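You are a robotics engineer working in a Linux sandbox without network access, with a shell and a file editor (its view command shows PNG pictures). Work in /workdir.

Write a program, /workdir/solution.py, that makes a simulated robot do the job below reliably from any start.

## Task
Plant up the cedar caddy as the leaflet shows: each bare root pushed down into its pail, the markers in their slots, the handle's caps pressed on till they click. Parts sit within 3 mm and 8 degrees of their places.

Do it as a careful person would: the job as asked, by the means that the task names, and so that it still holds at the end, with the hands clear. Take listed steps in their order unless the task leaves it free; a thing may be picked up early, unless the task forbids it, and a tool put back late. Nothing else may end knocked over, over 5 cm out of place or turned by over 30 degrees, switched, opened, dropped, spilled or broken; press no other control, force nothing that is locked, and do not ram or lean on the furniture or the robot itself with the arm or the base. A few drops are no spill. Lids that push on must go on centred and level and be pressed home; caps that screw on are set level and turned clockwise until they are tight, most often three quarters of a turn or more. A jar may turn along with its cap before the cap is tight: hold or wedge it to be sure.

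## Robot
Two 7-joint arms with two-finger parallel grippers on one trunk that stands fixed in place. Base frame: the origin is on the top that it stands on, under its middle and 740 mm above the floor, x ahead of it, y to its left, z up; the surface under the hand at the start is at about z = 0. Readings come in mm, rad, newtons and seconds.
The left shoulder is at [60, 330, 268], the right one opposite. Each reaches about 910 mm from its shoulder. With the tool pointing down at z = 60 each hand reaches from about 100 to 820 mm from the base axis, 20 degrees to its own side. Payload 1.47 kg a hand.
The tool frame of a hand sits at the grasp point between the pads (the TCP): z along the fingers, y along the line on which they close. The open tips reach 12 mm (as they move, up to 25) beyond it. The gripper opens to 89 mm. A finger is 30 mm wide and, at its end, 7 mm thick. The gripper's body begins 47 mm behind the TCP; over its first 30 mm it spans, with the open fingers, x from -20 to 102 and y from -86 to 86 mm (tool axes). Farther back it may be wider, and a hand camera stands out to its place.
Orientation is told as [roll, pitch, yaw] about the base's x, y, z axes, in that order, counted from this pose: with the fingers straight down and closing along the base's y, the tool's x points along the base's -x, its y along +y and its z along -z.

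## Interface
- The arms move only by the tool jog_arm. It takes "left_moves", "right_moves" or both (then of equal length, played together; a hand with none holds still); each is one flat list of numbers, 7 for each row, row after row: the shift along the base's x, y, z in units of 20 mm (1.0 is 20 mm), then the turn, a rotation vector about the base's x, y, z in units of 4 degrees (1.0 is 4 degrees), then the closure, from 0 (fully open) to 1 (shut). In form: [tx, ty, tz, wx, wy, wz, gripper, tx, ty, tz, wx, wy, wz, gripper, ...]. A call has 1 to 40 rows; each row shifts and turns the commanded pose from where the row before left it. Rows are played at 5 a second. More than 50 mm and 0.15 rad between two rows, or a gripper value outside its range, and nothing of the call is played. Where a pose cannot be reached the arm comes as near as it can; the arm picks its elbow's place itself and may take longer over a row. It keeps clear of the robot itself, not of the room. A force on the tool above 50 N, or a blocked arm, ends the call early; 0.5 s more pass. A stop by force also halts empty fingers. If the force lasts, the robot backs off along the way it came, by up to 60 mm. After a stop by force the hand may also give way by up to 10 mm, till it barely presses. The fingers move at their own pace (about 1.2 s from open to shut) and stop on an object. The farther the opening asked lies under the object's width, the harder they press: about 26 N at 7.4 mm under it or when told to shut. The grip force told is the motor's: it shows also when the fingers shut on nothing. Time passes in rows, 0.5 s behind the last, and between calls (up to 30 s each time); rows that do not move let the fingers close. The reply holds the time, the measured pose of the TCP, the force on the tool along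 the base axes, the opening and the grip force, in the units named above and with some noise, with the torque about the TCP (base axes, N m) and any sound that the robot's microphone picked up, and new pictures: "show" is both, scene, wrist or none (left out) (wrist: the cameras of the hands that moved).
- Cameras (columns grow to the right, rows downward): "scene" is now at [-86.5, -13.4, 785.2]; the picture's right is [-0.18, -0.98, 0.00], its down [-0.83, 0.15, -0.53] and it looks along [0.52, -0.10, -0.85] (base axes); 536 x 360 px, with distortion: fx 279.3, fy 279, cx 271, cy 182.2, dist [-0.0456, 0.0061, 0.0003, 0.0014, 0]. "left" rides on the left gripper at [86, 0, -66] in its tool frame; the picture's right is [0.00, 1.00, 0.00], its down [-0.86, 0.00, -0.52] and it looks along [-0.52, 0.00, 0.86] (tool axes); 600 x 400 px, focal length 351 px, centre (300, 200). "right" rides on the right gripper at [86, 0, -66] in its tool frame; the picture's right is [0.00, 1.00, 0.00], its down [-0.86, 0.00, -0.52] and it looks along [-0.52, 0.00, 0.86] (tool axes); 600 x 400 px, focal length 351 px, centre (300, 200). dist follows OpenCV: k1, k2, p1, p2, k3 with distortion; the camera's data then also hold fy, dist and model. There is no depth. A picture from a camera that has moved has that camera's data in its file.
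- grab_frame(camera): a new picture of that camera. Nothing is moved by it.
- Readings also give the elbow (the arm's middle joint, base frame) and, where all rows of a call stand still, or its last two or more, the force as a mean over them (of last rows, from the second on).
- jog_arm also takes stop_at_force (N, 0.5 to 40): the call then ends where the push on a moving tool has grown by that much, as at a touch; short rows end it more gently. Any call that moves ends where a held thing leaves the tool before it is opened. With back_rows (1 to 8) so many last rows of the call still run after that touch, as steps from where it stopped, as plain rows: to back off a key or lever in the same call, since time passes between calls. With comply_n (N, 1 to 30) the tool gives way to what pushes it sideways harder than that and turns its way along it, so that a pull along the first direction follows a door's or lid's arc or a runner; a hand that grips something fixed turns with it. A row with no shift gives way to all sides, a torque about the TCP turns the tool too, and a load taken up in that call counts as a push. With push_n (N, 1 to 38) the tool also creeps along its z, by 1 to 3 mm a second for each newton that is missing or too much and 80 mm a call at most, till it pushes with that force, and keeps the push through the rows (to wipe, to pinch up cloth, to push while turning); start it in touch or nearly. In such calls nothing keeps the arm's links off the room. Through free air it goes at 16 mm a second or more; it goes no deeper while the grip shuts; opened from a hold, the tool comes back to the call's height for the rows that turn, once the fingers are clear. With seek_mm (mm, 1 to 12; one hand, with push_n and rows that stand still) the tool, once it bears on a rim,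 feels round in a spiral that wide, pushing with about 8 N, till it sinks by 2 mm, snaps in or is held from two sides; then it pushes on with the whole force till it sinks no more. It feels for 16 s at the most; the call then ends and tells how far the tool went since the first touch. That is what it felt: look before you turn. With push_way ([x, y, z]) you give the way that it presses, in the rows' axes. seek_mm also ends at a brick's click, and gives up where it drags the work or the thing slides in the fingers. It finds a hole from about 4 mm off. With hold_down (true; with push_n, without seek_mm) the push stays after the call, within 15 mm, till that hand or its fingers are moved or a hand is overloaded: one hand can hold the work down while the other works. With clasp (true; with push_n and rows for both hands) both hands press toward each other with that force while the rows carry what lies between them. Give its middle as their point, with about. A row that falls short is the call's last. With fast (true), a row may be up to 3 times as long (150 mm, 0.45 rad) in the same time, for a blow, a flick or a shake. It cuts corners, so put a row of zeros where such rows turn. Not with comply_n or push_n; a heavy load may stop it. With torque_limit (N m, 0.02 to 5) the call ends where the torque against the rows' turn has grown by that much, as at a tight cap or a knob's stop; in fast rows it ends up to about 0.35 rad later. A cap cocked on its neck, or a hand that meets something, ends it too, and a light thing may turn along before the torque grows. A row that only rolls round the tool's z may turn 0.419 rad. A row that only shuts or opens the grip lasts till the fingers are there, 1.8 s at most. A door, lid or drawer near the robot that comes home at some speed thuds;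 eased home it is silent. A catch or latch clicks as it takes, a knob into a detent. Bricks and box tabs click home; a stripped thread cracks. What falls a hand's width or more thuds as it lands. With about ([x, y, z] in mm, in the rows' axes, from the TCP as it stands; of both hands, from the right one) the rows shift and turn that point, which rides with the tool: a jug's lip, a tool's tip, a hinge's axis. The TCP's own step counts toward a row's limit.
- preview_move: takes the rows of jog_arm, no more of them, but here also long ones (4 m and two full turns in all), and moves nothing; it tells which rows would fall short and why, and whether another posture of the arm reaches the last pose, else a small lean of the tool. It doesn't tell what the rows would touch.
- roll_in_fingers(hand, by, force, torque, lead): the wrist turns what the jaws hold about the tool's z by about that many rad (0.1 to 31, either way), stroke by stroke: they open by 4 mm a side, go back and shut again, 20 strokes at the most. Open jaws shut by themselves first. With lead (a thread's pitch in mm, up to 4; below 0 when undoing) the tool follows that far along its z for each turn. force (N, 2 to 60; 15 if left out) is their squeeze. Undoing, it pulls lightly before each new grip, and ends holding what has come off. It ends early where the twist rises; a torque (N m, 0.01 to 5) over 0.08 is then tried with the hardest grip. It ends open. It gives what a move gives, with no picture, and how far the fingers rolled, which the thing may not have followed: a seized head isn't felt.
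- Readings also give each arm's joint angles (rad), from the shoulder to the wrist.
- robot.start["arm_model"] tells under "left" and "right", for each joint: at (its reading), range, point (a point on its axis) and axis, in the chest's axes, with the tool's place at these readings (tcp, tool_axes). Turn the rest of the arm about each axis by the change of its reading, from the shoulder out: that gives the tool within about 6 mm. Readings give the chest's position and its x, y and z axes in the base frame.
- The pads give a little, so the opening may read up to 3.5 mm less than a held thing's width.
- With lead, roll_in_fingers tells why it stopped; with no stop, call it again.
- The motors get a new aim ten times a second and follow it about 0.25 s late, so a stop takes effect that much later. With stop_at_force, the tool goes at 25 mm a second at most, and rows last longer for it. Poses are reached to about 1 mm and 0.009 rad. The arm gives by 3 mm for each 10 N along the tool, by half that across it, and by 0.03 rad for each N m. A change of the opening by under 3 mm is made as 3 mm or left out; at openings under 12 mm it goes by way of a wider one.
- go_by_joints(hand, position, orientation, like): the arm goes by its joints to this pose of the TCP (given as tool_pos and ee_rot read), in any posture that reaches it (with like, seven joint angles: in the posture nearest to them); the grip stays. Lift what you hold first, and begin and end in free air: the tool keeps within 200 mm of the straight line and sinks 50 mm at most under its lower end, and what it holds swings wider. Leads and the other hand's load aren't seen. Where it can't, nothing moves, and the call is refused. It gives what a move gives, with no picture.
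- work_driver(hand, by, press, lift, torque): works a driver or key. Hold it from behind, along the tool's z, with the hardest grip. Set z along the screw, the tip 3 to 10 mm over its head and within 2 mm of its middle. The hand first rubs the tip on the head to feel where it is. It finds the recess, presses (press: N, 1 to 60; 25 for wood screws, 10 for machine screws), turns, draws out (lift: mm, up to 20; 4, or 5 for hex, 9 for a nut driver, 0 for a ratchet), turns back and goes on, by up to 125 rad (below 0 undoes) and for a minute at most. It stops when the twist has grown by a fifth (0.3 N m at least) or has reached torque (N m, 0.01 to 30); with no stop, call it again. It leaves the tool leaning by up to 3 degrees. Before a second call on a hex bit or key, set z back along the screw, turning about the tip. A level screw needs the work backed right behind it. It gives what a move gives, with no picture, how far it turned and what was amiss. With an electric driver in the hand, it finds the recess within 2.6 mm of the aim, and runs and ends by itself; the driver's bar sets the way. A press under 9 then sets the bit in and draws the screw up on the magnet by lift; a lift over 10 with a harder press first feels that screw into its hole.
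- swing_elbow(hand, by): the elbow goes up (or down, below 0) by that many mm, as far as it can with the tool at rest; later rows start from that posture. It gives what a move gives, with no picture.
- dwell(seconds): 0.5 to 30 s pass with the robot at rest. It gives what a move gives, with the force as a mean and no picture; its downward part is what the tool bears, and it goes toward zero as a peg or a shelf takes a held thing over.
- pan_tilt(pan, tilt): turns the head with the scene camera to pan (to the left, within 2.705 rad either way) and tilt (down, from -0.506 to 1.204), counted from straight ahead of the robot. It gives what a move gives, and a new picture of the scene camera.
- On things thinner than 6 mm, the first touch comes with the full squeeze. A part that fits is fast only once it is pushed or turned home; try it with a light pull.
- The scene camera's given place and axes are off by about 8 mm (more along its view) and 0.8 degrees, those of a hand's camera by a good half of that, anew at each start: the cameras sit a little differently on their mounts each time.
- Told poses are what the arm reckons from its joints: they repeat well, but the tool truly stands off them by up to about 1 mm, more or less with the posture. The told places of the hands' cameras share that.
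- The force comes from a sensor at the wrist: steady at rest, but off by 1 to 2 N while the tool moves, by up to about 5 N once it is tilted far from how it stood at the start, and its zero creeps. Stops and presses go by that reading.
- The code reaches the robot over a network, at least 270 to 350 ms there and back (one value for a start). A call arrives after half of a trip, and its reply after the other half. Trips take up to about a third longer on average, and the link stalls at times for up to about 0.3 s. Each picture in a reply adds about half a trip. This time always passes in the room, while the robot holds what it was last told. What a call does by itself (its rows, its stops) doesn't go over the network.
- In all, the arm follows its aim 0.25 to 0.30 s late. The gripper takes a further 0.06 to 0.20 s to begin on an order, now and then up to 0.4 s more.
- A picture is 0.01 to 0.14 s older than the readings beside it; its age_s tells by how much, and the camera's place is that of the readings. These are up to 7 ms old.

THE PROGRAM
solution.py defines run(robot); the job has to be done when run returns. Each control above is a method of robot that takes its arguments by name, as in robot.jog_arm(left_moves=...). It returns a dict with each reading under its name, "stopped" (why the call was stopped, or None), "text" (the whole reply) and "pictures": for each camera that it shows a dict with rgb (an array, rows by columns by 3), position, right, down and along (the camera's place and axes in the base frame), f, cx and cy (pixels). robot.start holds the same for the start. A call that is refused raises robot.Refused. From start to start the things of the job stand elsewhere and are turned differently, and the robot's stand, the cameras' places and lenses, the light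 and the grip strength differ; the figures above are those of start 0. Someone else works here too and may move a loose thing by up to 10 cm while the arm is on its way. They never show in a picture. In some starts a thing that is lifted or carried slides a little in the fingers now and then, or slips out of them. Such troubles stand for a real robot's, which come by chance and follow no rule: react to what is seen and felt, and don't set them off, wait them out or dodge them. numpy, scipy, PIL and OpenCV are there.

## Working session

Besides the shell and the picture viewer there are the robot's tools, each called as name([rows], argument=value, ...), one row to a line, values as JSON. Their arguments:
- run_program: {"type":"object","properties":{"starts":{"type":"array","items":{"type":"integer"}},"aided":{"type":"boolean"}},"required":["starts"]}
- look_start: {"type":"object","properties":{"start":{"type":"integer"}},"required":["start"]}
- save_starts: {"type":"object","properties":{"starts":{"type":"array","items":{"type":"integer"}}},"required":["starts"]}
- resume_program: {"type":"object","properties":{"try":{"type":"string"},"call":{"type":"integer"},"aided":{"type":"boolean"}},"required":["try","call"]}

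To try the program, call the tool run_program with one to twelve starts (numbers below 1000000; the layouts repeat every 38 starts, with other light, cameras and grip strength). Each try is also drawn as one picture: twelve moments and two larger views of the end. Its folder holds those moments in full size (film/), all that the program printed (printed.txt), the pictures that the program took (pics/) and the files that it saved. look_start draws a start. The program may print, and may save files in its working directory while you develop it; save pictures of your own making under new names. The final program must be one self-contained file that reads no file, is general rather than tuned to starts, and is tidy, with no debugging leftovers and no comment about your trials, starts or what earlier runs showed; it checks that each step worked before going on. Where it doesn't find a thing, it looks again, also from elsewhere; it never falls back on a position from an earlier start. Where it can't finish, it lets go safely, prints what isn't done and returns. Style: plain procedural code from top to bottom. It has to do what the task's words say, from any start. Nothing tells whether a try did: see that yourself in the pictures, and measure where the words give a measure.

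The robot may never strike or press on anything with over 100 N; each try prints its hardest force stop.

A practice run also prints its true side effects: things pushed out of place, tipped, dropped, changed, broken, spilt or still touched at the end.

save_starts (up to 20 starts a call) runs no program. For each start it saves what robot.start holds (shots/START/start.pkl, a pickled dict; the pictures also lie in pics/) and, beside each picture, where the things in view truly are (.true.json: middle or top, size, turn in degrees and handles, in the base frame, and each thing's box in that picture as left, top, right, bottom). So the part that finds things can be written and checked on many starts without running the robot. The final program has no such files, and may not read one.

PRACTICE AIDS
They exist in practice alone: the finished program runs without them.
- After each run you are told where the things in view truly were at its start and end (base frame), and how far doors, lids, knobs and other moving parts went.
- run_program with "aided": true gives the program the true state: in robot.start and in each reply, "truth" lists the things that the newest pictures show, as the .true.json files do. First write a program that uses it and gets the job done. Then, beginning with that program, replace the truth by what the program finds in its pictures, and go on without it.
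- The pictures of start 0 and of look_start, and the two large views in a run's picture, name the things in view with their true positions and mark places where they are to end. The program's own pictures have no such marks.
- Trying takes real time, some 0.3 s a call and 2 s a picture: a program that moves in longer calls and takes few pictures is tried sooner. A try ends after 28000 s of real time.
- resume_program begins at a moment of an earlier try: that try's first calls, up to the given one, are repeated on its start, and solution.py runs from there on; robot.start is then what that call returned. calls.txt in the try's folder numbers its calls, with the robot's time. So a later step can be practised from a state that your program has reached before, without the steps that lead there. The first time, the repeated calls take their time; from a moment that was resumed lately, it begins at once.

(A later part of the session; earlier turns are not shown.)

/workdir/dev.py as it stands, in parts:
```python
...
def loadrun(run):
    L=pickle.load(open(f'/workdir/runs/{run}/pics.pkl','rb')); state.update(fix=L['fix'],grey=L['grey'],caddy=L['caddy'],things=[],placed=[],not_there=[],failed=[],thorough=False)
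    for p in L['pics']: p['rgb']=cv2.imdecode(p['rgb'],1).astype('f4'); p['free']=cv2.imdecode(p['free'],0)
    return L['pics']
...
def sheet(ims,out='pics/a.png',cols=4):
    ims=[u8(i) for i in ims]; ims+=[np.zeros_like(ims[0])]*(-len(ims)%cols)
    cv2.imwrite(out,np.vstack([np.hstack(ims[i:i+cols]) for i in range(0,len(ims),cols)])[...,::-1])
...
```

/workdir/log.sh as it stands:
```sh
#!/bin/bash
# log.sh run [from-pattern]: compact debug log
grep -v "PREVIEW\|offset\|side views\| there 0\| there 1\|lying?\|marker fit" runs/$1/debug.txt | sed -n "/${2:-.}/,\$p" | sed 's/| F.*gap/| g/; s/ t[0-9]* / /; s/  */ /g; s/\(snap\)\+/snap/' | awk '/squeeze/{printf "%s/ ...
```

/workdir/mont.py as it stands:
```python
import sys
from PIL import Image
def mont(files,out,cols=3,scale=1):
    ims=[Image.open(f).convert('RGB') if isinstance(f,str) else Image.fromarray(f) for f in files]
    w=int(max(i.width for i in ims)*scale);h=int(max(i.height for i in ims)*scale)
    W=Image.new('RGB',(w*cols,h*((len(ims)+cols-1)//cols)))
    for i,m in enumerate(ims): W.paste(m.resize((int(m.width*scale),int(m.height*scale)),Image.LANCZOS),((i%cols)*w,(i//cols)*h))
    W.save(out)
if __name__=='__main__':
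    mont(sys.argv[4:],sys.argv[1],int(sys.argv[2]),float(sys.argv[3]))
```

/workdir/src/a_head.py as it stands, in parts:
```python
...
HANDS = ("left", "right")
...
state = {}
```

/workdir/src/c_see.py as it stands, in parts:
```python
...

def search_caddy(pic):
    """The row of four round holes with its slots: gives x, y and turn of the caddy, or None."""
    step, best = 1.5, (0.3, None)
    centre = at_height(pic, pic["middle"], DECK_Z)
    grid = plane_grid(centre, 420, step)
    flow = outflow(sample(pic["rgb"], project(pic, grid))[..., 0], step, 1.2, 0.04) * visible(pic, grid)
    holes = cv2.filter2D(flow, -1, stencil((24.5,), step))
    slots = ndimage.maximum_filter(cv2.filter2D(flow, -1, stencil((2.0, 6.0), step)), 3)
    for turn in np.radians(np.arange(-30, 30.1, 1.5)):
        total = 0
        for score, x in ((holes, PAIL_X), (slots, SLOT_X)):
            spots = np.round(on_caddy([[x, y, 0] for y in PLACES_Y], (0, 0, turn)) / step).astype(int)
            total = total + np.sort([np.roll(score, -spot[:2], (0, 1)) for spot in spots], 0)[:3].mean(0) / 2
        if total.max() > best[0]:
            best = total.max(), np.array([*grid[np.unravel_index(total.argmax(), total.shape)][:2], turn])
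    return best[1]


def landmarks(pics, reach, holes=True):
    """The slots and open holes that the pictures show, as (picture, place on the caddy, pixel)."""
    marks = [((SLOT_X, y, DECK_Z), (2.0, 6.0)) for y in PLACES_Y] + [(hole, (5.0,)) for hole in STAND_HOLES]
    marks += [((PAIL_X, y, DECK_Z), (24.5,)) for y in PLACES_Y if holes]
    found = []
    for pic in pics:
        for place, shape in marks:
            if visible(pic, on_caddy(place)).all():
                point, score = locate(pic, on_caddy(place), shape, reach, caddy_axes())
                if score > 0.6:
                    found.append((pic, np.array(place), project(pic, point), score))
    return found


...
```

run_program(starts=[27,19,23,1,30,6,29,21,31,33,34,36], aided=true)

```text
start 27: the program ran to its end; ended at 1715 s after 846 calls; force stops 0; side effects: none; picture: runs/049_start27/film.png
truly, at the start (base frame, mm): small green pail middle [370.0, 216.0, 33.0], turned 95.0 degrees; green marker middle [475.0, 185.0, 40.0], turned -90.0 degrees; small yellow pail middle [300.0, 130.0, 33.0], turned -90.0 degrees; yellow marker middle [475.0, 45.0, 40.0], turned -90.0 degrees; small white pail middle [390.0, 130.0, 33.0], turned -90.0 degrees; white marker middle [475.0, 255.0, 40.0], turned -90.0 degrees; small blue pail middle [411.0, 322.0, 30.0], turned 168.0 degrees; blue marker middle [475.0, 115.0, 40.0], turned -90.0 degrees; handle bar middle [250.0, -90.0, 25.0], turned -90.0 degrees; bare-root pale rosette middle [418.0, -314.0, 38.0], turned -90.0 degrees; bare-root blue rosette middle [485.0, -320.0, 31.0], turned -97.0 degrees; bare-root red rosette middle [438.0, -456.0, 18.0], turned 64.0 degrees; bare-root pink rosette middle [502.0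, -381.0, 31.0], turned 82.0 degrees; wooden cap middle [175.0, -87.0, 11.0], turned -55.0 degrees; wooden cap middle [171.0, -159.0, 11.0], turned -10.0 degrees; cedar caddy middle [365.0, -90.0, 84.0], turned -90.0 degrees
truly, at the end (base frame, mm): small green pail middle [375.0, 13.0, 41.0], turned -8.0 degrees; green marker middle [475.0, 185.0, 40.0], turned -90.0 degrees; small yellow pail middle [374.0, -56.0, 41.0], turned -129.0 degrees; yellow marker middle [475.0, 45.0, 40.0], turned -90.0 degrees; small white pail middle [375.0, -124.0, 41.0], turned -86.0 degrees; white marker middle [475.0, 255.0, 40.0], turned -90.0 degrees; small blue pail middle [375.0, -191.0, 41.0], turned 37.0 degrees; blue marker middle [475.0, 115.0, 40.0], turned -90.0 degrees; handle bar middle [250.0, -90.0, 25.0], turned -90.0 degrees; bare-root pale rosette middle [377.0, 12.0, 62.0], turned 83.0 degrees; bare-root blue rosette middle [374.0, -54.0, 62.0], turned -57.0 degrees; bare-root red rosette middle [436.0, -450.0, 17.0], turned 41.0 degrees; bare-root pink rosette middle [375.0, -192.0, 62.0], turned 175.0 degrees; wooden cap middle [175.0, -87.0, 11.0], turned -55.0 degrees; wooden cap middle [171.0, -159.0, 11.0], turned -10.0 degrees; yellow t-shirt middle [232.0, -798.0, 2.0], its own corners (two of the hem, then the upper outer ends) [[-27.0, -980.0, 2.0], [-27.0, -616.0, 2.0], [359.0, -523.0, 2.0], [359.0, -1072.0, 2.0]], the middle of its top edge [456.0, -798.0, 2.0], 100% lying open
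GIVEUP there is no room to take a rosette
done ['drop_test'] 846 calls 199 pics 2170 s

start 19: the program ran to its end; ended at 1503 s after 846 calls; force stops 0; side effects: none; picture: runs/049_start19/film.png
truly, at the start (base frame, mm): small green pail middle [331.0, 280.0, 33.0], turned -159.0 degrees; green marker middle [475.0, 185.0, 40.0], turned -90.0 degrees; small yellow pail middle [425.0, 131.0, 33.0], turned -158.0 degrees; yellow marker middle [475.0, 45.0, 40.0], turned -90.0 degrees; small white pail middle [469.0, -136.0, 33.0], turned 70.0 degrees; white marker middle [475.0, 255.0, 40.0], turned -90.0 degrees; small blue pail middle [543.0, 314.0, 30.0], turned 62.0 degrees; blue marker middle [475.0, 115.0, 40.0], turned -90.0 degrees; handle bar middle [250.0, -90.0, 25.0], turned -90.0 degrees; bare-root pale rosette middle [499.0, -400.0, 31.0], turned -141.0 degrees; bare-root blue rosette middle [316.0, -485.0, 31.0], turned -59.0 degrees; bare-root red rosette middle [472.0, -525.0, 9.0], turned -121.0 degrees; bare-root pink rosette middle [331.0, -316.0, 38.0], turned -90.0 degrees; wooden cap middle [174.0, -133.0, 11.0], turned 144.0 degrees; wooden cap middle [204.0, -206.0, 19.0], turned 98.0 degrees; cedar caddy middle [365.0, -90.0, 84.0], turned -90.0 degrees
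truly, at the end (base frame, mm): small green pail middle [376.0, 13.0, 41.0], turned -67.0 degrees; green marker middle [475.0, 185.0, 40.0], turned -90.0 degrees; small yellow pail middle [375.0, -57.0, 41.0], turned 142.0 degrees; yellow marker middle [475.0, 45.0, 40.0], turned -90.0 degrees; small white pail middle [375.0, -124.0, 41.0], turned 46.0 degrees; white marker middle [475.0, 255.0, 40.0], turned -90.0 degrees; small blue pail middle [374.0, -192.0, 41.0], turned -15.0 degrees; blue marker middle [475.0, 115.0, 40.0], turned -90.0 degrees; handle bar middle [250.0, -90.0, 25.0], turned -90.0 degrees; bare-root pale rosette middle [373.0, 12.0, 62.0], turned -64.0 degrees; bare-root blue rosette middle [372.0, -56.0, 62.0], turned 17.0 degrees; bare-root red rosette middle [373.0, -126.0, 62.0], turned -97.0 degrees; bare-root pink rosette middle [375.0, -192.0, 62.0], turned -55.0 degrees; wooden cap middle [174.0, -133.0, 11.0], turned 144.0 degrees; wooden cap middle [204.0, -206.0, 19.0], turned 98.0 degrees; cedar caddy middle [365.0, -90.0, 84.0], turned -90.0 degrees
done ['drop_test'] 846 calls 168 pics 1682 s

start 23: the program ran to its end; ended at 1959 s after 948 calls; force stops 0; side effects: none; picture: runs/049_start23/film.png
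truly, at the start (base frame, mm): small green pail middle [393.0, 248.0, 33.0], turned -105.0 degrees; green marker middle [475.0, 135.0, 40.0], turned -90.0 degrees; small yellow pail middle [300.0, 80.0, 33.0], turned -90.0 degrees; yellow marker middle [475.0, -5.0, 40.0], turned -90.0 degrees; small white pail middle [390.0, 80.0, 33.0], turned -90.0 degrees; white marker middle [475.0, 205.0, 40.0], turned -90.0 degrees; small blue pail middle [388.0, 169.0, 33.0], turned -1.0 degrees; blue marker middle [475.0, 65.0, 40.0], turned -90.0 degrees; handle bar middle [175.0, -151.0, 7.0], turned -89.0 degrees; bare-root pale rosette middle [418.0, -364.0, 38.0], turned -90.0 degrees; bare-root blue rosette middle [343.0, -507.0, 31.0], turned -141.0 degrees; bare-root red rosette middle [527.0, -452.0, 16.0], turned 105.0 degrees; bare-root pink rosette middle [501.0, -275.0, 31.0], turned -64.0 degrees; wooden cap middle [278.0, -214.0, 19.0], turned 163.0 degrees; wooden cap middle [276.0, -451.0, 19.0], turned -72.0 degrees; cedar caddy middle [365.0, -140.0, 84.0], turned -90.0 degrees
truly, at the end (base frame, mm): small green pail middle [375.0, -37.0, 41.0], turned -16.0 degrees; green marker middle [475.0, 135.0, 40.0], turned -90.0 degrees; small yellow pail middle [374.0, -107.0, 41.0], turned -127.0 degrees; yellow marker middle [475.0, -5.0, 40.0], turned -90.0 degrees; small white pail middle [376.0, -175.0, 41.0], turned 158.0 degrees; white marker middle [475.0, 205.0, 40.0], turned -90.0 degrees; small blue pail middle [375.0, -242.0, 41.0], turned -137.0 degrees; blue marker middle [475.0, 65.0, 40.0], turned -90.0 degrees; handle bar middle [175.0, -151.0, 7.0], turned -89.0 degrees; bare-root pale rosette middle [375.0, -40.0, 62.0], turned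 7.0 degrees; bare-root blue rosette middle [405.0, -316.0, 31.0], turned -17.0 degrees; bare-root red rosette middle [378.0, -176.0, 62.0], turned 9.0 degrees; bare-root pink rosette middle [376.0, -241.0, 62.0], turned -3.0 degrees; wooden cap middle [278.0, -214.0, 19.0], turned 163.0 degrees; wooden cap middle [276.0, -451.0, 19.0], turned -72.0 degrees; cedar caddy middle [365.0, -140.0, 84.0], turned -90.0 degrees
GIVEUP there is no room to take a rosette
done ['drop_test'] 948 calls 220 pics 2142 s

start 1: the program ran to its end; ended at 2083 s after 1101 calls; force stops 0; side effects: pc plant2 is still touched; picture: runs/049_start1/film.png
truly, at the start (base frame, mm): small green pail middle [522.0, 306.0, 33.0], turned -168.0 degrees; green marker middle [475.0, 185.0, 40.0], turned -90.0 degrees; small yellow pail middle [303.0, 109.0, 33.0], turned 88.0 degrees; yellow marker middle [475.0, 45.0, 40.0], turned -90.0 degrees; small white pail middle [390.0, 130.0, 33.0], turned -90.0 degrees; white marker middle [475.0, 255.0, 40.0], turned -90.0 degrees; small blue pail middle [320.0, 303.0, 33.0], turned -111.0 degrees; blue marker middle [475.0, 115.0, 40.0], turned -90.0 degrees; handle bar middle [170.0, -9.0, 12.0], turned -75.0 degrees; bare-root pale rosette middle [422.0, -464.0, 31.0], turned -90.0 degrees; bare-root blue rosette middle [493.0, -387.0, 31.0], turned -49.0 degrees; bare-root red rosette middle [316.0, -527.0, 11.0], turned 103.0 degrees; bare-root pink rosette middle [331.0, -316.0, 38.0], turned -90.0 degrees; wooden cap middle [247.0, -408.0, 19.0], turned 19.0 degrees; wooden cap middle [277.0, -310.0, 19.0], turned -123.0 degrees; cedar caddy middle [365.0, -90.0, 84.0], turned -90.0 degrees
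truly, at the end (base frame, mm): small green pail middle [375.0, 13.0, 41.0], turned -28.0 degrees; green marker middle [476.0, 183.0, 40.0], turned -91.0 degrees; small yellow pail middle [374.0, -56.0, 41.0], turned 98.0 degrees; small white pail middle [375.0, -124.0, 41.0], turned -130.0 degrees; white marker middle [475.0, 255.0, 40.0], turned -90.0 degrees; small blue pail middle [374.0, -192.0, 41.0], turned 164.0 degrees; handle bar middle [169.0, -9.0, 12.0], turned -75.0 degrees; bare-root pale rosette middle [377.0, 12.0, 62.0], turned 71.0 degrees; bare-root blue rosette middle [372.0, -55.0, 62.0], turned 4.0 degrees; bare-root red rosette middle [364.0, 137.0, 19.0], turned 56.0 degrees; wooden cap middle [277.0, -310.0, 19.0], turned -123.0 degrees; cedar caddy middle [365.0, -90.0, 84.0], turned -90.0 degrees; planting board middle [365.0, -90.0, 18.0], turned -90.0 degrees; caddy leaflet middle [636.0, -90.0, 134.0], turned -90.0 degrees
GIVEUP too many calls
GIVEUP too many calls
done ['look_round'] 1101 calls 265 pics 2675 s

start 30: the program ran to its end; ended at 2043 s after 978 calls; force stops 0; side effects: none; picture: runs/049_start30/film.png
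truly, at the start (base frame, mm): small green pail middle [350.0, 325.0, 30.0], turned 119.0 degrees; green marker middle [475.0, 185.0, 40.0], turned -90.0 degrees; small yellow pail middle [467.0, -65.0, 33.0], turned 51.0 degrees; yellow marker middle [475.0, 45.0, 40.0], turned -90.0 degrees; small white pail middle [390.0, 130.0, 33.0], turned -90.0 degrees; white marker middle [475.0, 255.0, 40.0], turned -90.0 degrees; small blue pail middle [369.0, 235.0, 33.0], turned 178.0 degrees; blue marker middle [475.0, 115.0, 40.0], turned -90.0 degrees; handle bar middle [265.0, -2.0, 25.0], turned -91.0 degrees; bare-root pale rosette middle [418.0, -314.0, 38.0], turned -90.0 degrees; bare-root blue rosette middle [298.0, -480.0, 31.0], turned 60.0 degrees; bare-root red rosette middle [512.0, -446.0, 17.0], turned -146.0 degrees; bare-root pink rosette middle [331.0, -316.0, 38.0], turned -90.0 degrees; wooden cap middle [139.0, -220.0, 11.0], turned 49.0 degrees; wooden cap middle [230.0, -439.0, 19.0], turned -98.0 degrees; cedar caddy middle [365.0, -90.0, 84.0], turned -90.0 degrees
truly, at the end (base frame, mm): small green pail middle [376.0, 12.0, 41.0], turned 105.0 degrees; green marker middle [475.0, 185.0, 40.0], turned -90.0 degrees; small yellow pail middle [375.0, -56.0, 41.0], turned 32.0 degrees; yellow marker middle [475.0, 45.0, 40.0], turned -90.0 degrees; small white pail middle [376.0, -123.0, 41.0], turned 160.0 degrees; white marker middle [475.0, 255.0, 40.0], turned -90.0 degrees; small blue pail middle [376.0, -191.0, 41.0], turned 88.0 degrees; blue marker middle [475.0, 115.0, 40.0], turned -90.0 degrees; handle bar middle [264.0, -2.0, 25.0], turned -93.0 degrees; bare-root pale rosette middle [375.0, 14.0, 62.0], turned -161.0 degrees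; bare-root blue rosette middle [303.0, -132.0, 19.0], turned -149.0 degrees; bare-root red rosette middle [375.0, -121.0, 62.0], turned 151.0 degrees; bare-root pink rosette middle [376.0, -192.0, 62.0], turned -158.0 degrees; wooden cap middle [139.0, -220.0, 11.0], turned 49.0 degrees; wooden cap middle [230.0, -439.0, 19.0], turned -98.0 degrees; cedar caddy middle [365.0, -90.0, 84.0], turned -90.0 degrees
GIVEUP there is no room to take a rosette
done ['drop_test'] 978 calls 218 pics 2195 s

start 6: the program did not end by itself; ended at 1325 s after 561 calls; force stops 0; side effects: none; picture: runs/049_start6/film.png
truly, at the start (base frame, mm): small green pail middle [424.0, 215.0, 33.0], turned -112.0 degrees; green marker middle [475.0, 135.0, 40.0], turned -90.0 degrees; small yellow pail middle [483.0, -168.0, 33.0], turned -45.0 degrees; yellow marker middle [475.0, -5.0, 40.0], turned -90.0 degrees; small white pail middle [390.0, 80.0, 33.0], turned -90.0 degrees; white marker middle [475.0, 205.0, 40.0], turned -90.0 degrees; small blue pail middle [313.0, 219.0, 33.0], turned 11.0 degrees; blue marker middle [475.0, 65.0, 40.0], turned -90.0 degrees; handle bar middle [215.0, -96.0, 19.0], turned 105.0 degrees; bare-root pale rosette middle [498.0, -445.0, 31.0], turned 134.0 degrees; bare-root blue rosette middle [384.0, -519.0, 31.0], turned -179.0 degrees; bare-root red rosette middle [493.0, -383.0, 17.0], turned 172.0 degrees; bare-root pink rosette middle [331.0, -366.0, 38.0], turned -90.0 degrees; wooden cap middle [210.0, -387.0, 19.0], turned -123.0 degrees; cedar caddy middle [365.0, -140.0, 84.0], turned -90.0 degrees; planting board middle [365.0, -140.0, 18.0], turned -90.0 degrees
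truly, at the end (base frame, mm): small green pail middle [376.0, -38.0, 41.0], turned -11.0 degrees; green marker middle [475.0, 135.0, 40.0], turned -90.0 degrees; small yellow pail middle [374.0, -106.0, 41.0], turned 163.0 degrees; yellow marker middle [475.0, -5.0, 40.0], turned -90.0 degrees; small white pail middle [376.0, -173.0, 41.0], turned 157.0 degrees; white marker middle [475.0, 205.0, 40.0], turned -90.0 degrees; small blue pail middle [375.0, -243.0, 41.0], turned -47.0 degrees; blue marker middle [475.0, 65.0, 40.0], turned -90.0 degrees; handle bar middle [215.0, -96.0, 19.0], turned 105.0 degrees; bare-root pale rosette middle [383.0, -414.0, 49.0], turned -148.0 degrees; bare-root blue rosette middle [450.0, -145.0, 30.0], turned 64.0 degrees; bare-root red rosette middle [493.0, -383.0, 17.0], turned 172.0 degrees; bare-root pink rosette middle [331.0, -366.0, 38.0], turned -90.0 degrees; wooden cap middle [222.0, -491.0, 19.0], turned -4.0 degrees; cedar caddy middle [365.0, -140.0, 84.0], turned -90.0 degrees; planting board middle [365.0, -140.0, 18.0], turned -90.0 degrees

start 29: the program ran to its end; ended at 1604 s after 765 calls; force stops 0; side effects: none; picture: runs/049_start29/film.png
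truly, at the start (base frame, mm): small green pail middle [380.0, 271.0, 33.0], turned 72.0 degrees; green marker middle [475.0, 185.0, 40.0], turned -90.0 degrees; small yellow pail middle [300.0, 130.0, 33.0], turned -90.0 degrees; yellow marker middle [475.0, 45.0, 40.0], turned -90.0 degrees; small white pail middle [390.0, 130.0, 33.0], turned -90.0 degrees; white marker middle [475.0, 255.0, 40.0], turned -90.0 degrees; small blue pail middle [540.0, 221.0, 31.0], turned 112.0 degrees; blue marker middle [475.0, 115.0, 40.0], turned -90.0 degrees; handle bar middle [147.0, -146.0, 19.0], turned -22.0 degrees; bare-root pale rosette middle [333.0, -315.0, 38.0], turned 118.0 degrees; bare-root blue rosette middle [495.0, -283.0, 31.0], turned 18.0 degrees; bare-root red rosette middle [404.0, -485.0, 14.0], turned 13.0 degrees; bare-root pink rosette middle [509.0, -400.0, 31.0], turned 135.0 degrees; wooden cap middle [201.0, -378.0, 19.0], turned 167.0 degrees; wooden cap middle [141.0, -367.0, 11.0], turned 172.0 degrees; cedar caddy middle [365.0, -90.0, 84.0], turned -90.0 degrees
truly, at the end (base frame, mm): small green pail middle [375.0, 12.0, 41.0], turned 162.0 degrees; green marker middle [325.0, 12.0, 48.0], turned -90.0 degrees; small yellow pail middle [375.0, -55.0, 41.0], turned -119.0 degrees; yellow marker middle [326.0, -56.0, 48.0], turned -90.0 degrees; small white pail middle [374.0, -124.0, 41.0], turned -126.0 degrees; white marker middle [325.0, -124.0, 48.0], turned -90.0 degrees; small blue pail middle [374.0, -192.0, 41.0], turned 53.0 degrees; blue marker middle [325.0, -192.0, 48.0], turned -90.0 degrees; handle bar middle [68.0, -111.0, 11.0], turned -22.0 degrees; bare-root pale rosette middle [333.0, -316.0, 38.0], turned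 119.0 degrees; bare-root blue rosette middle [495.0, -283.0, 31.0], turned 18.0 degrees; bare-root red rosette middle [404.0, -485.0, 14.0], turned 13.0 degrees; bare-root pink rosette middle [509.0, -400.0, 31.0], turned 135.0 degrees; wooden cap middle [366.0, -265.0, 19.0], turned -86.0 degrees; wooden cap middle [129.0, -373.0, 11.0], turned 173.0 degrees; yellow t-shirt middle [232.0, -798.0, 2.0], its own corners (two of the hem, then the upper outer ends) [[-27.0, -980.0, 2.0], [-27.0, -616.0, 3.0], [359.0, -523.0, 3.0], [359.0, -1072.0, 3.0]], the middle of its top edge [456.0, -798.0, 2.0], 100% lying open
GIVEUP no more bar was found
GIVEUP there is no room to take a cap
done ['drop_test'] 765 calls 225 pics 1941 s

start 21: the program ran to its end; ended at 1774 s after 825 calls; force stops 0; side effects: none; picture: runs/049_start21/film.png
truly, at the start (base frame, mm): small green pail middle [407.0, 235.0, 33.0], turned -81.0 degrees; green marker middle [475.0, 185.0, 40.0], turned -90.0 degrees; small yellow pail middle [300.0, 130.0, 33.0], turned -90.0 degrees; yellow marker middle [475.0, 45.0, 40.0], turned -90.0 degrees; small white pail middle [465.0, -97.0, 33.0], turned 79.0 degrees; white marker middle [475.0, 255.0, 40.0], turned -90.0 degrees; small blue pail middle [428.0, 325.0, 30.0], turned 90.0 degrees; blue marker middle [475.0, 115.0, 40.0], turned -90.0 degrees; handle bar middle [250.0, -90.0, 25.0], turned -90.0 degrees; bare-root pale rosette middle [512.0, -402.0, 31.0], turned -10.0 degrees; bare-root blue rosette middle [487.0, -333.0, 31.0], turned -74.0 degrees; bare-root red rosette middle [430.0, -538.0, 9.0], turned -146.0 degrees; bare-root pink rosette middle [358.0, -455.0, 31.0], turned 148.0 degrees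; wooden cap middle [202.0, -159.0, 19.0], turned -39.0 degrees; wooden cap middle [151.0, -281.0, 11.0], turned 117.0 degrees; cedar caddy middle [365.0, -90.0, 84.0], turned -90.0 degrees
truly, at the end (base frame, mm): small green pail middle [375.0, 13.0, 41.0], turned 19.0 degrees; green marker middle [325.0, 12.0, 48.0], turned -90.0 degrees; small yellow pail middle [374.0, -56.0, 41.0], turned -142.0 degrees; yellow marker middle [325.0, -56.0, 48.0], turned -90.0 degrees; small white pail middle [374.0, -123.0, 41.0], turned 38.0 degrees; white marker middle [325.0, -124.0, 48.0], turned -90.0 degrees; small blue pail middle [375.0, -191.0, 41.0], turned -49.0 degrees; blue marker middle [325.0, -192.0, 48.0], turned -89.0 degrees; handle bar middle [375.0, -90.0, 140.0], turned -90.0 degrees; bare-root pale rosette middle [512.0, -402.0, 31.0], turned -10.0 degrees; bare-root blue rosette middle [488.0, -333.0, 31.0], turned -74.0 degrees; bare-root red rosette middle [430.0, -538.0, 9.0], turned -146.0 degrees; bare-root pink rosette middle [358.0, -455.0, 31.0], turned 148.0 degrees; wooden cap middle [375.0, -240.0, 159.0], turned -131.0 degrees; wooden cap middle [386.0, 198.0, 19.0], turned -93.0 degrees; cedar caddy middle [365.0, -90.0, 84.0], turned -90.0 degrees
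GIVEUP there is no room to put a cap down
done ['drop_test'] 825 calls 228 pics 2075 s

start 31: the program ran to its end; ended at 1748 s after 825 calls; force stops 0; side effects: none; picture: runs/049_start31/film.png
truly, at the start (base frame, mm): small green pail middle [419.0, 325.0, 30.0], turned 17.0 degrees; green marker middle [475.0, 185.0, 40.0], turned -90.0 degrees; small yellow pail middle [300.0, 130.0, 33.0], turned -90.0 degrees; yellow marker middle [475.0, 45.0, 40.0], turned -90.0 degrees; small white pail middle [376.0, 122.0, 33.0], turned -72.0 degrees; white marker middle [475.0, 255.0, 40.0], turned -90.0 degrees; small blue pail middle [333.0, 322.0, 30.0], turned -119.0 degrees; blue marker middle [475.0, 115.0, 40.0], turned -90.0 degrees; handle bar middle [250.0, -90.0, 25.0], turned -90.0 degrees; bare-root pale rosette middle [371.0, -468.0, 31.0], turned -151.0 degrees; bare-root blue rosette middle [503.0, -434.0, 31.0], turned 153.0 degrees; bare-root red rosette middle [420.0, -531.0, 11.0], turned 85.0 degrees; bare-root pink rosette middle [501.0, -227.0, 31.0], turned -22.0 degrees; wooden cap middle [268.0, -279.0, 19.0], turned -4.0 degrees; wooden cap middle [209.0, -138.0, 19.0], turned -15.0 degrees; cedar caddy middle [365.0, -90.0, 84.0], turned -90.0 degrees
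truly, at the end (base frame, mm): small green pail middle [375.0, 12.0, 41.0], turned 9.0 degrees; green marker middle [326.0, 11.0, 48.0], turned -90.0 degrees; small yellow pail middle [376.0, -56.0, 41.0], turned -140.0 degrees; yellow marker middle [304.0, 29.0, 25.0], turned -10.0 degrees; small white pail middle [375.0, -125.0, 41.0], turned -71.0 degrees; white marker middle [325.0, -125.0, 48.0], turned -90.0 degrees; small blue pail middle [375.0, -192.0, 41.0], turned -173.0 degrees; blue marker middle [325.0, -193.0, 48.0], turned -90.0 degrees; handle bar middle [375.0, -90.0, 140.0], turned -90.0 degrees; bare-root pale rosette middle [371.0, -468.0, 31.0], turned -151.0 degrees; bare-root blue rosette middle [503.0, -434.0, 31.0], turned 153.0 degrees; bare-root red rosette middle [420.0, -531.0, 11.0], turned 85.0 degrees; bare-root pink rosette middle [501.0, -227.0, 31.0], turned -22.0 degrees; wooden cap middle [376.0, 60.0, 160.0], turned 41.0 degrees; wooden cap middle [375.0, -241.0, 159.0], turned -110.0 degrees; cedar caddy middle [365.0, -90.0, 84.0], turned -90.0 degrees
GIVEUP there is no room to take a marker
done ['drop_test'] 825 calls 248 pics 2153 s

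start 33: the program ran to its end; ended at 3423 s after 1101 calls; force stops 0; side effects: none; picture: runs/049_start33/film.png
truly, at the start (base frame, mm): small green pail middle [411.0, 165.0, 33.0], turned 67.0 degrees; green marker middle [475.0, 85.0, 40.0], turned -90.0 degrees; small yellow pail middle [466.0, -235.0, 33.0], turned -78.0 degrees; yellow marker middle [475.0, -55.0, 40.0], turned -90.0 degrees; small white pail middle [390.0, 30.0, 33.0], turned -90.0 degrees; white marker middle [475.0, 155.0, 40.0], turned -90.0 degrees; small blue pail middle [311.0, 184.0, 33.0], turned -120.0 degrees; blue marker middle [475.0, 15.0, 40.0], turned -90.0 degrees; handle bar middle [196.0, -62.0, 15.0], turned -74.0 degrees; bare-root pale rosette middle [342.0, -587.0, 31.0], turned -109.0 degrees; bare-root blue rosette middle [331.0, -498.0, 38.0], turned -90.0 degrees; bare-root red rosette middle [477.0, -519.0, 17.0], turned 119.0 degrees; bare-root pink rosette middle [429.0, -583.0, 31.0], turned 72.0 degrees; wooden cap middle [205.0, -302.0, 19.0], turned -135.0 degrees; wooden cap middle [147.0, -365.0, 11.0], turned -73.0 degrees; caddy leaflet middle [636.0, -190.0, 134.0], turned -90.0 degrees
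truly, at the end (base frame, mm): small green pail middle [374.0, -87.0, 41.0], turned 168.0 degrees; green marker middle [324.0, -88.0, 48.0], turned -90.0 degrees; small yellow pail middle [375.0, -155.0, 41.0], turned -55.0 degrees; yellow marker middle [325.0, -156.0, 48.0], turned -90.0 degrees; small white pail middle [374.0, -224.0, 41.0], turned -81.0 degrees; white marker middle [325.0, -225.0, 48.0], turned -90.0 degrees; small blue pail middle [376.0, -292.0, 41.0], turned 48.0 degrees; blue marker middle [325.0, -292.0, 48.0], turned -90.0 degrees; handle bar middle [375.0, -186.0, 166.0], turned -90.0 degrees; bare-root pale rosette middle [342.0, -587.0, 31.0], turned -109.0 degrees; bare-root blue rosette middle [331.0, -498.0, 38.0], turned -90.0 degrees; bare-root red rosette middle [477.0, -519.0, 17.0], turned 119.0 degrees; bare-root pink rosette middle [429.0, -583.0, 31.0], turned 72.0 degrees; wooden cap middle [205.0, -302.0, 19.0], turned -135.0 degrees; wooden cap middle [147.0, -365.0, 11.0], turned -73.0 degrees; cedar caddy middle [365.0, -190.0, 84.0], turned -90.0 degrees
GIVEUP the markers could not all be set
GIVEUP too many calls
GIVEUP too many calls
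done ['look_round'] 1101 calls 404 pics 4336 s

start 34: the program ran to its end; ended at 32 s after 17 calls; force stops 0; side effects: none; picture: runs/049_start34/film.png
truly, at the start (base frame, mm): small green pail middle [547.0, 189.0, 29.0], turned -68.0 degrees; green marker middle [475.0, 135.0, 40.0], turned -90.0 degrees; small yellow pail middle [300.0, 80.0, 33.0], turned -90.0 degrees; yellow marker middle [475.0, -5.0, 40.0], turned -90.0 degrees; small white pail middle [390.0, 80.0, 33.0], turned -90.0 degrees; white marker middle [475.0, 205.0, 40.0], turned -90.0 degrees; small blue pail middle [364.0, 229.0, 33.0], turned 61.0 degrees; blue marker middle [475.0, 65.0, 40.0], turned -90.0 degrees; handle bar middle [157.0, -193.0, 7.0], turned -82.0 degrees; bare-root pale rosette middle [431.0, -532.0, 31.0], turned 36.0 degrees; bare-root blue rosette middle [492.0, -403.0, 31.0], turned 104.0 degrees; bare-root red rosette middle [418.0, -452.0, 39.0], turned -90.0 degrees; bare-root pink rosette middle [331.0, -366.0, 38.0], turned -90.0 degrees; cedar caddy middle [365.0, -140.0, 84.0], turned -90.0 degrees; planting board middle [365.0, -140.0, 18.0], turned -90.0 degrees; caddy leaflet middle [636.0, -140.0, 134.0], turned -90.0 degrees
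truly, at the end (base frame, mm): small green pail middle [547.0, 189.0, 29.0], turned -68.0 degrees; green marker middle [475.0, 135.0, 40.0], turned -90.0 degrees; small yellow pail middle [300.0, 80.0, 33.0], turned -90.0 degrees; yellow marker middle [475.0, -5.0, 40.0], turned -90.0 degrees; small white pail middle [390.0, 80.0, 33.0], turned -90.0 degrees; white marker middle [475.0, 205.0, 40.0], turned -90.0 degrees; small blue pail middle [364.0, 229.0, 33.0], turned 61.0 degrees; blue marker middle [475.0, 65.0, 40.0], turned -90.0 degrees; handle bar middle [157.0, -193.0, 7.0], turned -82.0 degrees; bare-root pale rosette middle [431.0, -532.0, 31.0], turned 36.0 degrees; bare-root blue rosette middle [492.0, -403.0, 31.0], turned 104.0 degrees; bare-root red rosette middle [418.0, -452.0, 39.0], turned -90.0 degrees; bare-root pink rosette middle [331.0, -366.0, 38.0], turned -90.0 degrees; wooden cap middle [261.0, -431.0, 19.0], turned -149.0 degrees; cedar caddy middle [365.0, -140.0, 84.0], turned -90.0 degrees; planting board middle [365.0, -140.0, 18.0], turned -90.0 degrees
GIVEUP the caddy was not found
done [] 17 calls 4 pics 39 s

start 36: the program ran to its end; ended at 1687 s after 783 calls; force stops 0; side effects: none; picture: runs/049_start36/film.png
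truly, at the start (base frame, mm): small green pail middle [524.0, 238.0, 33.0], turned 109.0 degrees; green marker middle [475.0, 185.0, 40.0], turned -90.0 degrees; small yellow pail middle [300.0, 130.0, 33.0], turned -90.0 degrees; yellow marker middle [475.0, 45.0, 40.0], turned -90.0 degrees; small white pail middle [405.0, 130.0, 33.0], turned 165.0 degrees; white marker middle [475.0, 255.0, 40.0], turned -90.0 degrees; small blue pail middle [369.0, 303.0, 33.0], turned 153.0 degrees; blue marker middle [475.0, 115.0, 40.0], turned -90.0 degrees; handle bar middle [166.0, -140.0, 11.0], turned 101.0 degrees; bare-root pale rosette middle [418.0, -315.0, 38.0], turned -90.0 degrees; bare-root blue rosette middle [481.0, -342.0, 31.0], turned 14.0 degrees; bare-root red rosette middle [383.0, -489.0, 13.0], turned 107.0 degrees; bare-root pink rosette middle [486.0, -470.0, 31.0], turned -167.0 degrees; wooden cap middle [276.0, -455.0, 19.0], turned -3.0 degrees; wooden cap middle [217.0, -438.0, 19.0], turned 31.0 degrees; cedar caddy middle [365.0, -90.0, 84.0], turned -90.0 degrees
truly, at the end (base frame, mm): small green pail middle [375.0, 13.0, 41.0], turned -160.0 degrees; green marker middle [324.0, 12.0, 48.0], turned -90.0 degrees; small yellow pail middle [374.0, -56.0, 41.0], turned -108.0 degrees; yellow marker middle [325.0, -56.0, 48.0], turned -90.0 degrees; small white pail middle [375.0, -124.0, 41.0], turned -97.0 degrees; white marker middle [325.0, -124.0, 48.0], turned -90.0 degrees; small blue pail middle [375.0, -192.0, 41.0], turned 74.0 degrees; blue marker middle [325.0, -192.0, 48.0], turned -90.0 degrees; handle bar middle [166.0, -140.0, 11.0], turned 101.0 degrees; bare-root pale rosette middle [418.0, -315.0, 38.0], turned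 -90.0 degrees; bare-root blue rosette middle [481.0, -342.0, 31.0], turned 14.0 degrees; bare-root red rosette middle [383.0, -489.0, 13.0], turned 107.0 degrees; bare-root pink rosette middle [486.0, -470.0, 31.0], turned -167.0 degrees; wooden cap middle [375.0, -240.0, 159.0], turned -28.0 degrees; wooden cap middle [374.0, 60.0, 159.0], turned 157.0 degrees; cedar caddy middle [365.0, -90.0, 84.0], turned -90.0 degrees
GIVEUP the handle bar does not go on its pegs
done ['drop_test'] 783 calls 219 pics 1867 s
```

```bash
cd /workdir
export W=140; cat runs/049_start6/printed.txt | tail -5; tail -3 runs/049_start6/debug.txt | cut -c1-200; for s in 27 23 30; do echo == $s; ./log.sh 049_start$s | grep "DROPPED\|shove\|None\|not there\|not reached\|GIVEUP\|put down\|no grip" | sed 's/| g.*//' | tail -13; done
```

```text
#555 t1310 r rosette pale [ 389.4 -425.8  50.8] [ 0.45 -0.84 0.32] 1.30 70 (3.43 23.29 26 31.28 47.28) | F [ 1.3 1. -0.6] gap 37.2 0.0  
#561 t1325 r  lying? ([ 455.6 -145.5  7. ] [ 0.9 -0.41 -0.15] 0.71) False False | F [ 1.2 0.9 -0.9] gap 37.2 0.1  
#561 t1325 r not there rosette [ 456. -129.4  35. ] | F [ 1.2 0.9 -0.9] gap 37.2 0.1  
== 27
#802 r shove ([ 479.8 -446.7 51.4] [-72.7 -42. -0. ] [-0.32 0.56 -0.77] 3.17 -4.45) 
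#805 r shove down [0.17 0.1 0.21] 
#807 r shoved [-5.6 -4.1 0.4] 
#815 r rosette red [ 437.1 -456.9 25.1] [ 0.91 -0.18 0.38] 1.22 0 None 
#816 r shove ([ 393.3 -461.6 50.8] [ 81.1 -21.7 0. ] [ 0.17 0.62 -0.77] 2.38 1.62) 
#819 r shove down [ 0.06 0.1 -0.06] 
#821 r shoved [ 33.7 -10.3 0.9] 
#829 r rosette red [ 441. -456.6 24.6] [ 0.9 -0.28 0.33] 1.11 0 None 
#830 r shove ([ 397.4 -460.8 50.4] [ 81.1 -21.7 0. ] [ 0.17 0.62 -0.77] 2.05 3.33) 
#833 r shove down [ 0.03 -0.68 0.37] 
#835 r shoved [ 35.1 -10. 1.2] 
#843 r rosette red [ 447.7 -456.8 23. ] [ 0.81 -0.59 -0.07] 1.19 0 None 
GIVEUP there is no room to take a rosette
== 23
#917 r shove None 
#918 l shove None 
#924 r rosette blue [ 405.5 -319. 44.8] [0. 0. 1.] 1.00 0 None 
#924 r shove None 
#925 l shove None 
#931 r rosette blue [ 405.5 -318.9 44.7] [0. 0. 1.] 1.00 0 None 
#931 r shove None 
#932 l shove None 
#938 r rosette blue [ 405.6 -319.1 44.6] [0. 0. 1.] 1.00 0 None 
#938 r shove None 
#939 l shove None 
#945 r rosette blue [ 405.3 -318.9 44.9] [0. 0. 1.] 1.00 0 None 
GIVEUP there is no room to take a rosette
== 30
#928 r shove ([289.9 -88.7 45.4] [ -0. -84. -0.] [ 0. 0. -1.] 2.42 22.58) 
#931 r shove down [ 0.34 -0.16 0.12] 
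#933 r shoved [ -0.1 -17.4 -0.3] 
#944 r rosette blue [ 287. -138.5 23.9] [-0.73 0.61 0.31] 1.35 0 None 
#945 r shove ([290.5 -97.5 45.6] [ -0. -64. -0.] [ 0. 0. -1.] 3.24 20.34) 
#948 r shove down [-0.55 0.58 0.15] 
#950 r shoved [ 0.2 -15.7 0.6] 
#961 r rosette blue [ 287.8 -143.3 23.5] [-0.73 0.61 0.3 ] 1.21 0 None 
#962 r shove ([ 291.3 -184.3 45.2] [ 0. 44. 0.] [ 0. 0. -1.] 6.00 19.15) 
#965 r shove down [-0.24 0.25 -0.15] 
#967 r shoved [-0.5 30.6 0. ] 
#978 r rosette blue [ 293. -121.2 23.1] [-0.5 0.82 0.28] 1.36 0 None 
GIVEUP there is no room to take a rosette
```

```bash
cd /workdir && ls runs/049_start6; free -g | head -2; nproc; grep -h " shoved" runs/049_start*/debug.txt | cut -c1-150 | head -40; for s in 27 30; do grep -h " shove (" runs/049_start$s/debug.txt | cut -c1-100 | head -4; done
```

```text
calls.txt
cp_look_round.pkl
cp_seat_pails.pkl
debug.txt
film
film.png
pics
printed.txt
solution.py
               total        used        free      shared  buff/cache   available
Mem:               3           0           3           0           0           3
2
#803 t1721 r  shoved [42.1 10.9 2.8] | F [0.4 0.4 0.1] gap 0.0 18.8  
#751 t1458 r  shoved [-28.4 -27.6  0.5] | F [ 1. -1.3 -1. ] gap 0.0 22.6  stopped in row 7 (right hand): the force on the to
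#765 t1497 r  shoved [-16.2 -9.9  0.2] | F [ 1.2 -1.8 -0.1] gap 0.0 22.2  stopped in row 4 (right hand): the force on the to
#779 t1537 r  shoved [-35. -20.5  0.6] | F [ 1.2 -1.3 -0.9] gap 0.0 23.2  stopped in row 7 (right hand): the force on the to
#793 t1577 r  shoved [-5.5 -3.9 0.9] | F [ 1.5 -1.2 -0.7] gap 0.0 22.3  stopped in row 3 (right hand): the force on the to
#807 t1614 r  shoved [-5.6 -4.1 0.4] | F [ 1. -1.5 -0.7] gap 0.0 22.8  stopped in row 3 (right hand): the force on the to
#821 t1654 r  shoved [ 33.7 -10.3  0.9] | F [-0.2 -1.9 -0.1] gap 0.0 22.4  stopped in row 6 (right hand): the force on the to
#835 t1692 r  shoved [ 35.1 -10.  1.2] | F [-1.1 -1.8 0.7] gap 0.0 22.7  stopped in row 6 (right hand): the force on the to
#656 t1404 l  shoved [-21. -12.  1.8] | F [ 0.2 -0.2 -0.4] gap 0.0 19.5  
#865 t1689 r  shoved [ -0.3 -44.4 -0.2] | F [ 0.2 -0.1 -0.1] gap 0.0 20.4  
#882 t1745 r  shoved [ 0. -40.8  0.3] | F [ 0.5 -0.1 0.3] gap 0.0 20.2  stopped in row 7 (right hand): the force on the to
#899 t1802 r  shoved [ 0.7 -42.2  0.1] | F [ 0.7 -0.1 0.1] gap 0.0 20.8  stopped in row 7 (right hand): the force on the to
#916 t1856 r  shoved [ -0.4 -43.5 -0.2] | F [0.9 0.2 0.4] gap 0.0 20.1  
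#933 t1908 r  shoved [ -0.1 -17.4 -0.3] | F [0.8 0.2 0.6] gap 0.0 20.5  stopped in row 4 (right hand): the force on the to
#950 t1960 r  shoved [ 0.2 -15.7  0.6] | F [0.9 0.2 0.3] gap 0.0 20.4  stopped in row 4 (right hand): the force on the to
#967 t2011 r  shoved [-0.5 30.6 0. ] | F [0.5 0. 0.3] gap 0.0 20.4  stopped in row 6 (right hand): the force on the to
#746 t1436 r shove ([ 487.8 -440.8  51.3] [-59.4 -59.4 -0. ] [-0.45 0.45 -0.77] 6.03 -23.07) | F [-1
#760 t1472 r shove ([ 488.1 -446.2  51.3] [-72.7 -42.  -0. ] [-0.32 0.56 -0.77] 6.00 -7.02) | F [-1.
#774 t1510 r shove ([ 488.1 -447.1  52.5] [-72.7 -42.  -0. ] [-0.32 0.56 -0.77] 6.00 -7.56) | F [-1.
#788 t1552 r shove ([ 479.7 -446.6  51.5] [-72.7 -42.  -0. ] [-0.32 0.56 -0.77] 3.28 -5.01) | F [-0.
#860 t1670 r shove ([292.  25.2 48.7] [ -0. -44. -0.] [ 0.34 -0.  -0.94] 3.00 21.47) | F [ 0.4 -0.2 
#877 t1725 r shove ([291.  -2.4 49. ] [ -0. -44. -0.] [ 0.34 -0.  -0.94] 3.02 20.94) | F [0.6 0.2 0.
#894 t1780 r shove ([298. -28.8 50.4] [ -0. -44. -0.] [ 0. 0. -1.] 3.06 17.62) | F [ 0.5 0. -0.1] ga
#911 t1835 r shove ([292.7 -58.7 46.7] [ -0. -44. -0.] [ 0. 0. -1.] 3.16 19.80) | F [ 0.5 -0.2 0.1] 
```

```bash
cd /workdir && export W=135; f(){ sed 's/| g.*//' ; }; echo == 21; ./log.sh 049_start21 "checkpoint fit" | f | grep -v "peg \|touch" | tail -7; echo == 33; ./log.sh 049_start33 "checkpoint seat" | f | grep "DROP\|slotted\|not there\|GIVEUP" | head -9; ./log.sh 049_start33 "GIVEUP the markers" | f | head -16; echo == 36; ./log.sh 049_start36 "checkpoint set_m" | f | head -9; grep PREVIEW runs/049_start36/debug.txt | tail -2;  echo == 29; ./log.sh 049_start29 "GIVEUP no more bar" | f | grep -v "shove down" | tail -9; grep PREVIEW runs/049_start29/debug.txt | tail -60 | cut -d' ' -f3- | sed 's/[0-9.]\+/N/g' | sort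 | uniq -c | sort -rn | head -5; echo == 1;  ./log.sh 049_start1 | f | grep "DROP\|THUD\|not there\|put down\|shove (" | tail -14
```

```text
== 21
#797 r cap cap [350.3 185.9 19.7] [-1. 0.06 0.02] 0.87 44 None 
#798 r shove ([320.3 177.9 31.9] [42.5 11.4 0. ] [ 0. 0. -1.] 3.67 -31.80) 
#801 r shove down [-0.2 -0.6 1.7] 
#803 r shoved [42.1 10.9 2.8] 
#814 l cap cap [386.8 198.4 20.1] [-1. -0.06 -0.06] 0.87 48 (3.40 13.63 58.70 22 38) 
GIVEUP there is no room to put a cap down
#825 checkpoint drop_test
== 33
#280 l slotted [-0.5 -0. 1.6] [ 0.04 -0. 1. ] 0.77 ((yellow marker (325.00 -156.00 48.00) 0)) 
#331 l slotted [-0.56 0. 0.98] [0.03 0.01 1. ] 0.82 ((blue marker (325.00 -292.00 48.00) 0)) 
#373 l slotted [-0.8 0. 1.7] [ 0.03 -0.01 1. ] 0.80 ((green marker (324.00 -88.00 48.00) 0)) 
#401 l DROPPED [-39.9 -32.7 249.6] 
#420 l not there marker [474.2 155.6 60.6] 
#450 r not there marker [ 361.7 -569.8 14. ] 
#465 l not there marker [27.9 8.8 14. ] 
#480 l not there marker [64.6 7.9 60. ] 
#494 l not there marker [258.8 154.5 60. ] 
GIVEUP the markers could not all be set
#1077 r bar bar [193.1 -62.8 21.5] [-0.12 0.01 0.99] 0.98 30 (8.17 8.33 0 22 40) 
#1086 r DROPPED [ 10.2 90.1 249.2] 
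#1095 r not there bar [193.1 -62.8 21.5] 
GIVEUP too many calls
GIVEUP too many calls
== 36
#449 checkpoint set_markers
#467 r bar bar [ 166.1 -139.6 18.1] [-0.07 0.01 1. ] 1.00 32 None 
#479 l bar bar [ 166.1 -139.1 19. ] [-0.06 0.01 1. ] 0.93 16 None 
#497 r bar bar [ 165.9 -139.5 17.9] [-0.07 0.01 1. ] 1.01 32 None 
#509 l bar bar [ 166. -139. 18.8] [-0.06 0.01 1. ] 0.94 16 None 
#527 r bar bar [ 165.8 -139.6 17.8] [-0.06 0.01 1. ] 1.00 32 None 
#539 l bar bar [ 166.1 -139.3 18.7] [-0.06 0.01 1. ] 0.91 16 None 
#557 r bar bar [ 165.7 -139.7 17.5] [-0.06 0.01 1. ] 0.99 32 None 
#569 l bar bar [ 166. -139. 18.6] [-0.06 0.01 1. ] 0.93 16 None 
#628 PREVIEW : row 10, 11, 12, 13, 14, 15 (row 10: the arm would meet the other arm; short by 9.0 mm and 0.087 rad; another posture o
#629 PREVIEW : row 10, 11, 12, 13, 14, 15 (row 10: the arm would meet the other arm; short by 14.0 mm and 0.122 rad; another posture 
== 29
#733 r cap cap [ 129. -371.4 8.8] [-0. 0. 1.] 0.83 12 None 
#739 r shove None 
#740 l shove None 
#749 r cap cap [ 128.8 -371.4 8.8] [-0. 0. 1.] 0.83 12 None 
#755 r shove None 
#756 l shove None 
#765 r cap cap [ 129. -371.4 8.9] [-0. 0. 1.] 0.83 16 None 
GIVEUP there is no room to take a cap
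#765 checkpoint drop_test
     24 : row N, N, N (row N: the arm would meet the robot's body; short by N mm and N rad; no clear posture reaches th
     21 : row N (row N: the arm would meet the robot's body; short by N mm and N rad; no clear posture reaches the last p
      9 : row N, N (row N: the arm would meet the robot's body; short by N mm and N rad; no clear posture reaches the last 
      2 : row N, N, N (row N: the arm would meet the robot's body; short by N mm and N rad; no clear posture reaches the las
      1 : row N, N, N, N, N, N, N, N, N (row N: the arm would meet the other arm; short by N mm and N rad; no cle
== 1
#231 l not there pail [179. 486.4 48. ] 
#255 l not there pail [220.2 489.7 48. ] 
#261 l not there pail [256.1 477.3 48. ] 
#267 l not there pail [352.5 496.3 48. ] 
#295 l put down [284.7 160.2 8. ] 19.69 5.27 
40.44/0.07 38.84/0.10 37.24/0.37 35.70/1.00 34.95/1.00 34.20/1.27 #575 THUD
#576 r DROPPED [ -35.1 -243.8 313.8] 
42.71/0.20 41.11/0.60 39.86/0.70 38.74/1.53 #649 THUD
#650 r DROPPED [ -35.2 -270.6 330.3] 
#668 r not there rosette [ 302.3 -532.4 14.9] 
40.39/0.07 38.79/0.03 37.19/0.03 35.59/0.10 33.99/0.43 32.53/0.23 30.93/0.67 29.77/1.53 #781 r not there rosette [ 247.6 -367.9 25. ] 
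#803 THUD
38.16/0.53 !#985 36.82/1.23 #994 l put down [354.5 149.9 8. ] 14.28 57.18 
43.06/0.10 41.46/0.03 39.86/0.17 38.26/0.53 36.92/1.33 #1087 r put down [354.5 149.9 8. ] 13.88 52.19 
```

```bash
cd /workdir && cat > t_x.py <<'E'
from dev import *
P=loadrun('049_start34'); state['fix']={h:np.zeros(7) for h in HANDS}
import re
src=open('src/c_see.py').read(); f=src[src.index('def search_caddy'):src.index('def landmarks')].replace('(0.3, None)','(0.0, None)').replace('return best[1]','return best'); exec(f)
for p in P: print(search_caddy(p))
sheet([cv2.resize(p['rgb'],(480,320)) for p in P[:2]],cols=2)
for r in ('049_start33','049_start36','049_start31','049_start27','049_start1'):
    P=loadrun(r); state['fix']={h:np.zeros(7) for h in HANDS}; print(r,search_caddy(P[0]))
E
python t_x.py
```

```text
(np.float32(0.23175487), array([ 732.06, -278.97,    0.  ]))
(np.float32(0.22977275), array([ 732.06, -277.47,    0.  ]))
(np.float32(0.22912554), array([ 732.07, -277.46,    0.  ]))
(np.float32(0.24028863), array([ 616.56, -175.47,    0.03]))
049_start33 (np.float32(0.6759609), array([ 366.3 , -195.93,    0.  ]))
049_start36 (np.float32(0.8909558), array([368.12, -86.82,   0.  ]))
049_start31 (np.float32(0.8876318), array([359.39, -87.62,   0.  ]))
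049_start27 (np.float32(0.8574568), array([370.4 , -92.76,   0.  ]))
049_start1 (np.float32(0.8743748), array([360.2, -93.5,   0. ]))
```

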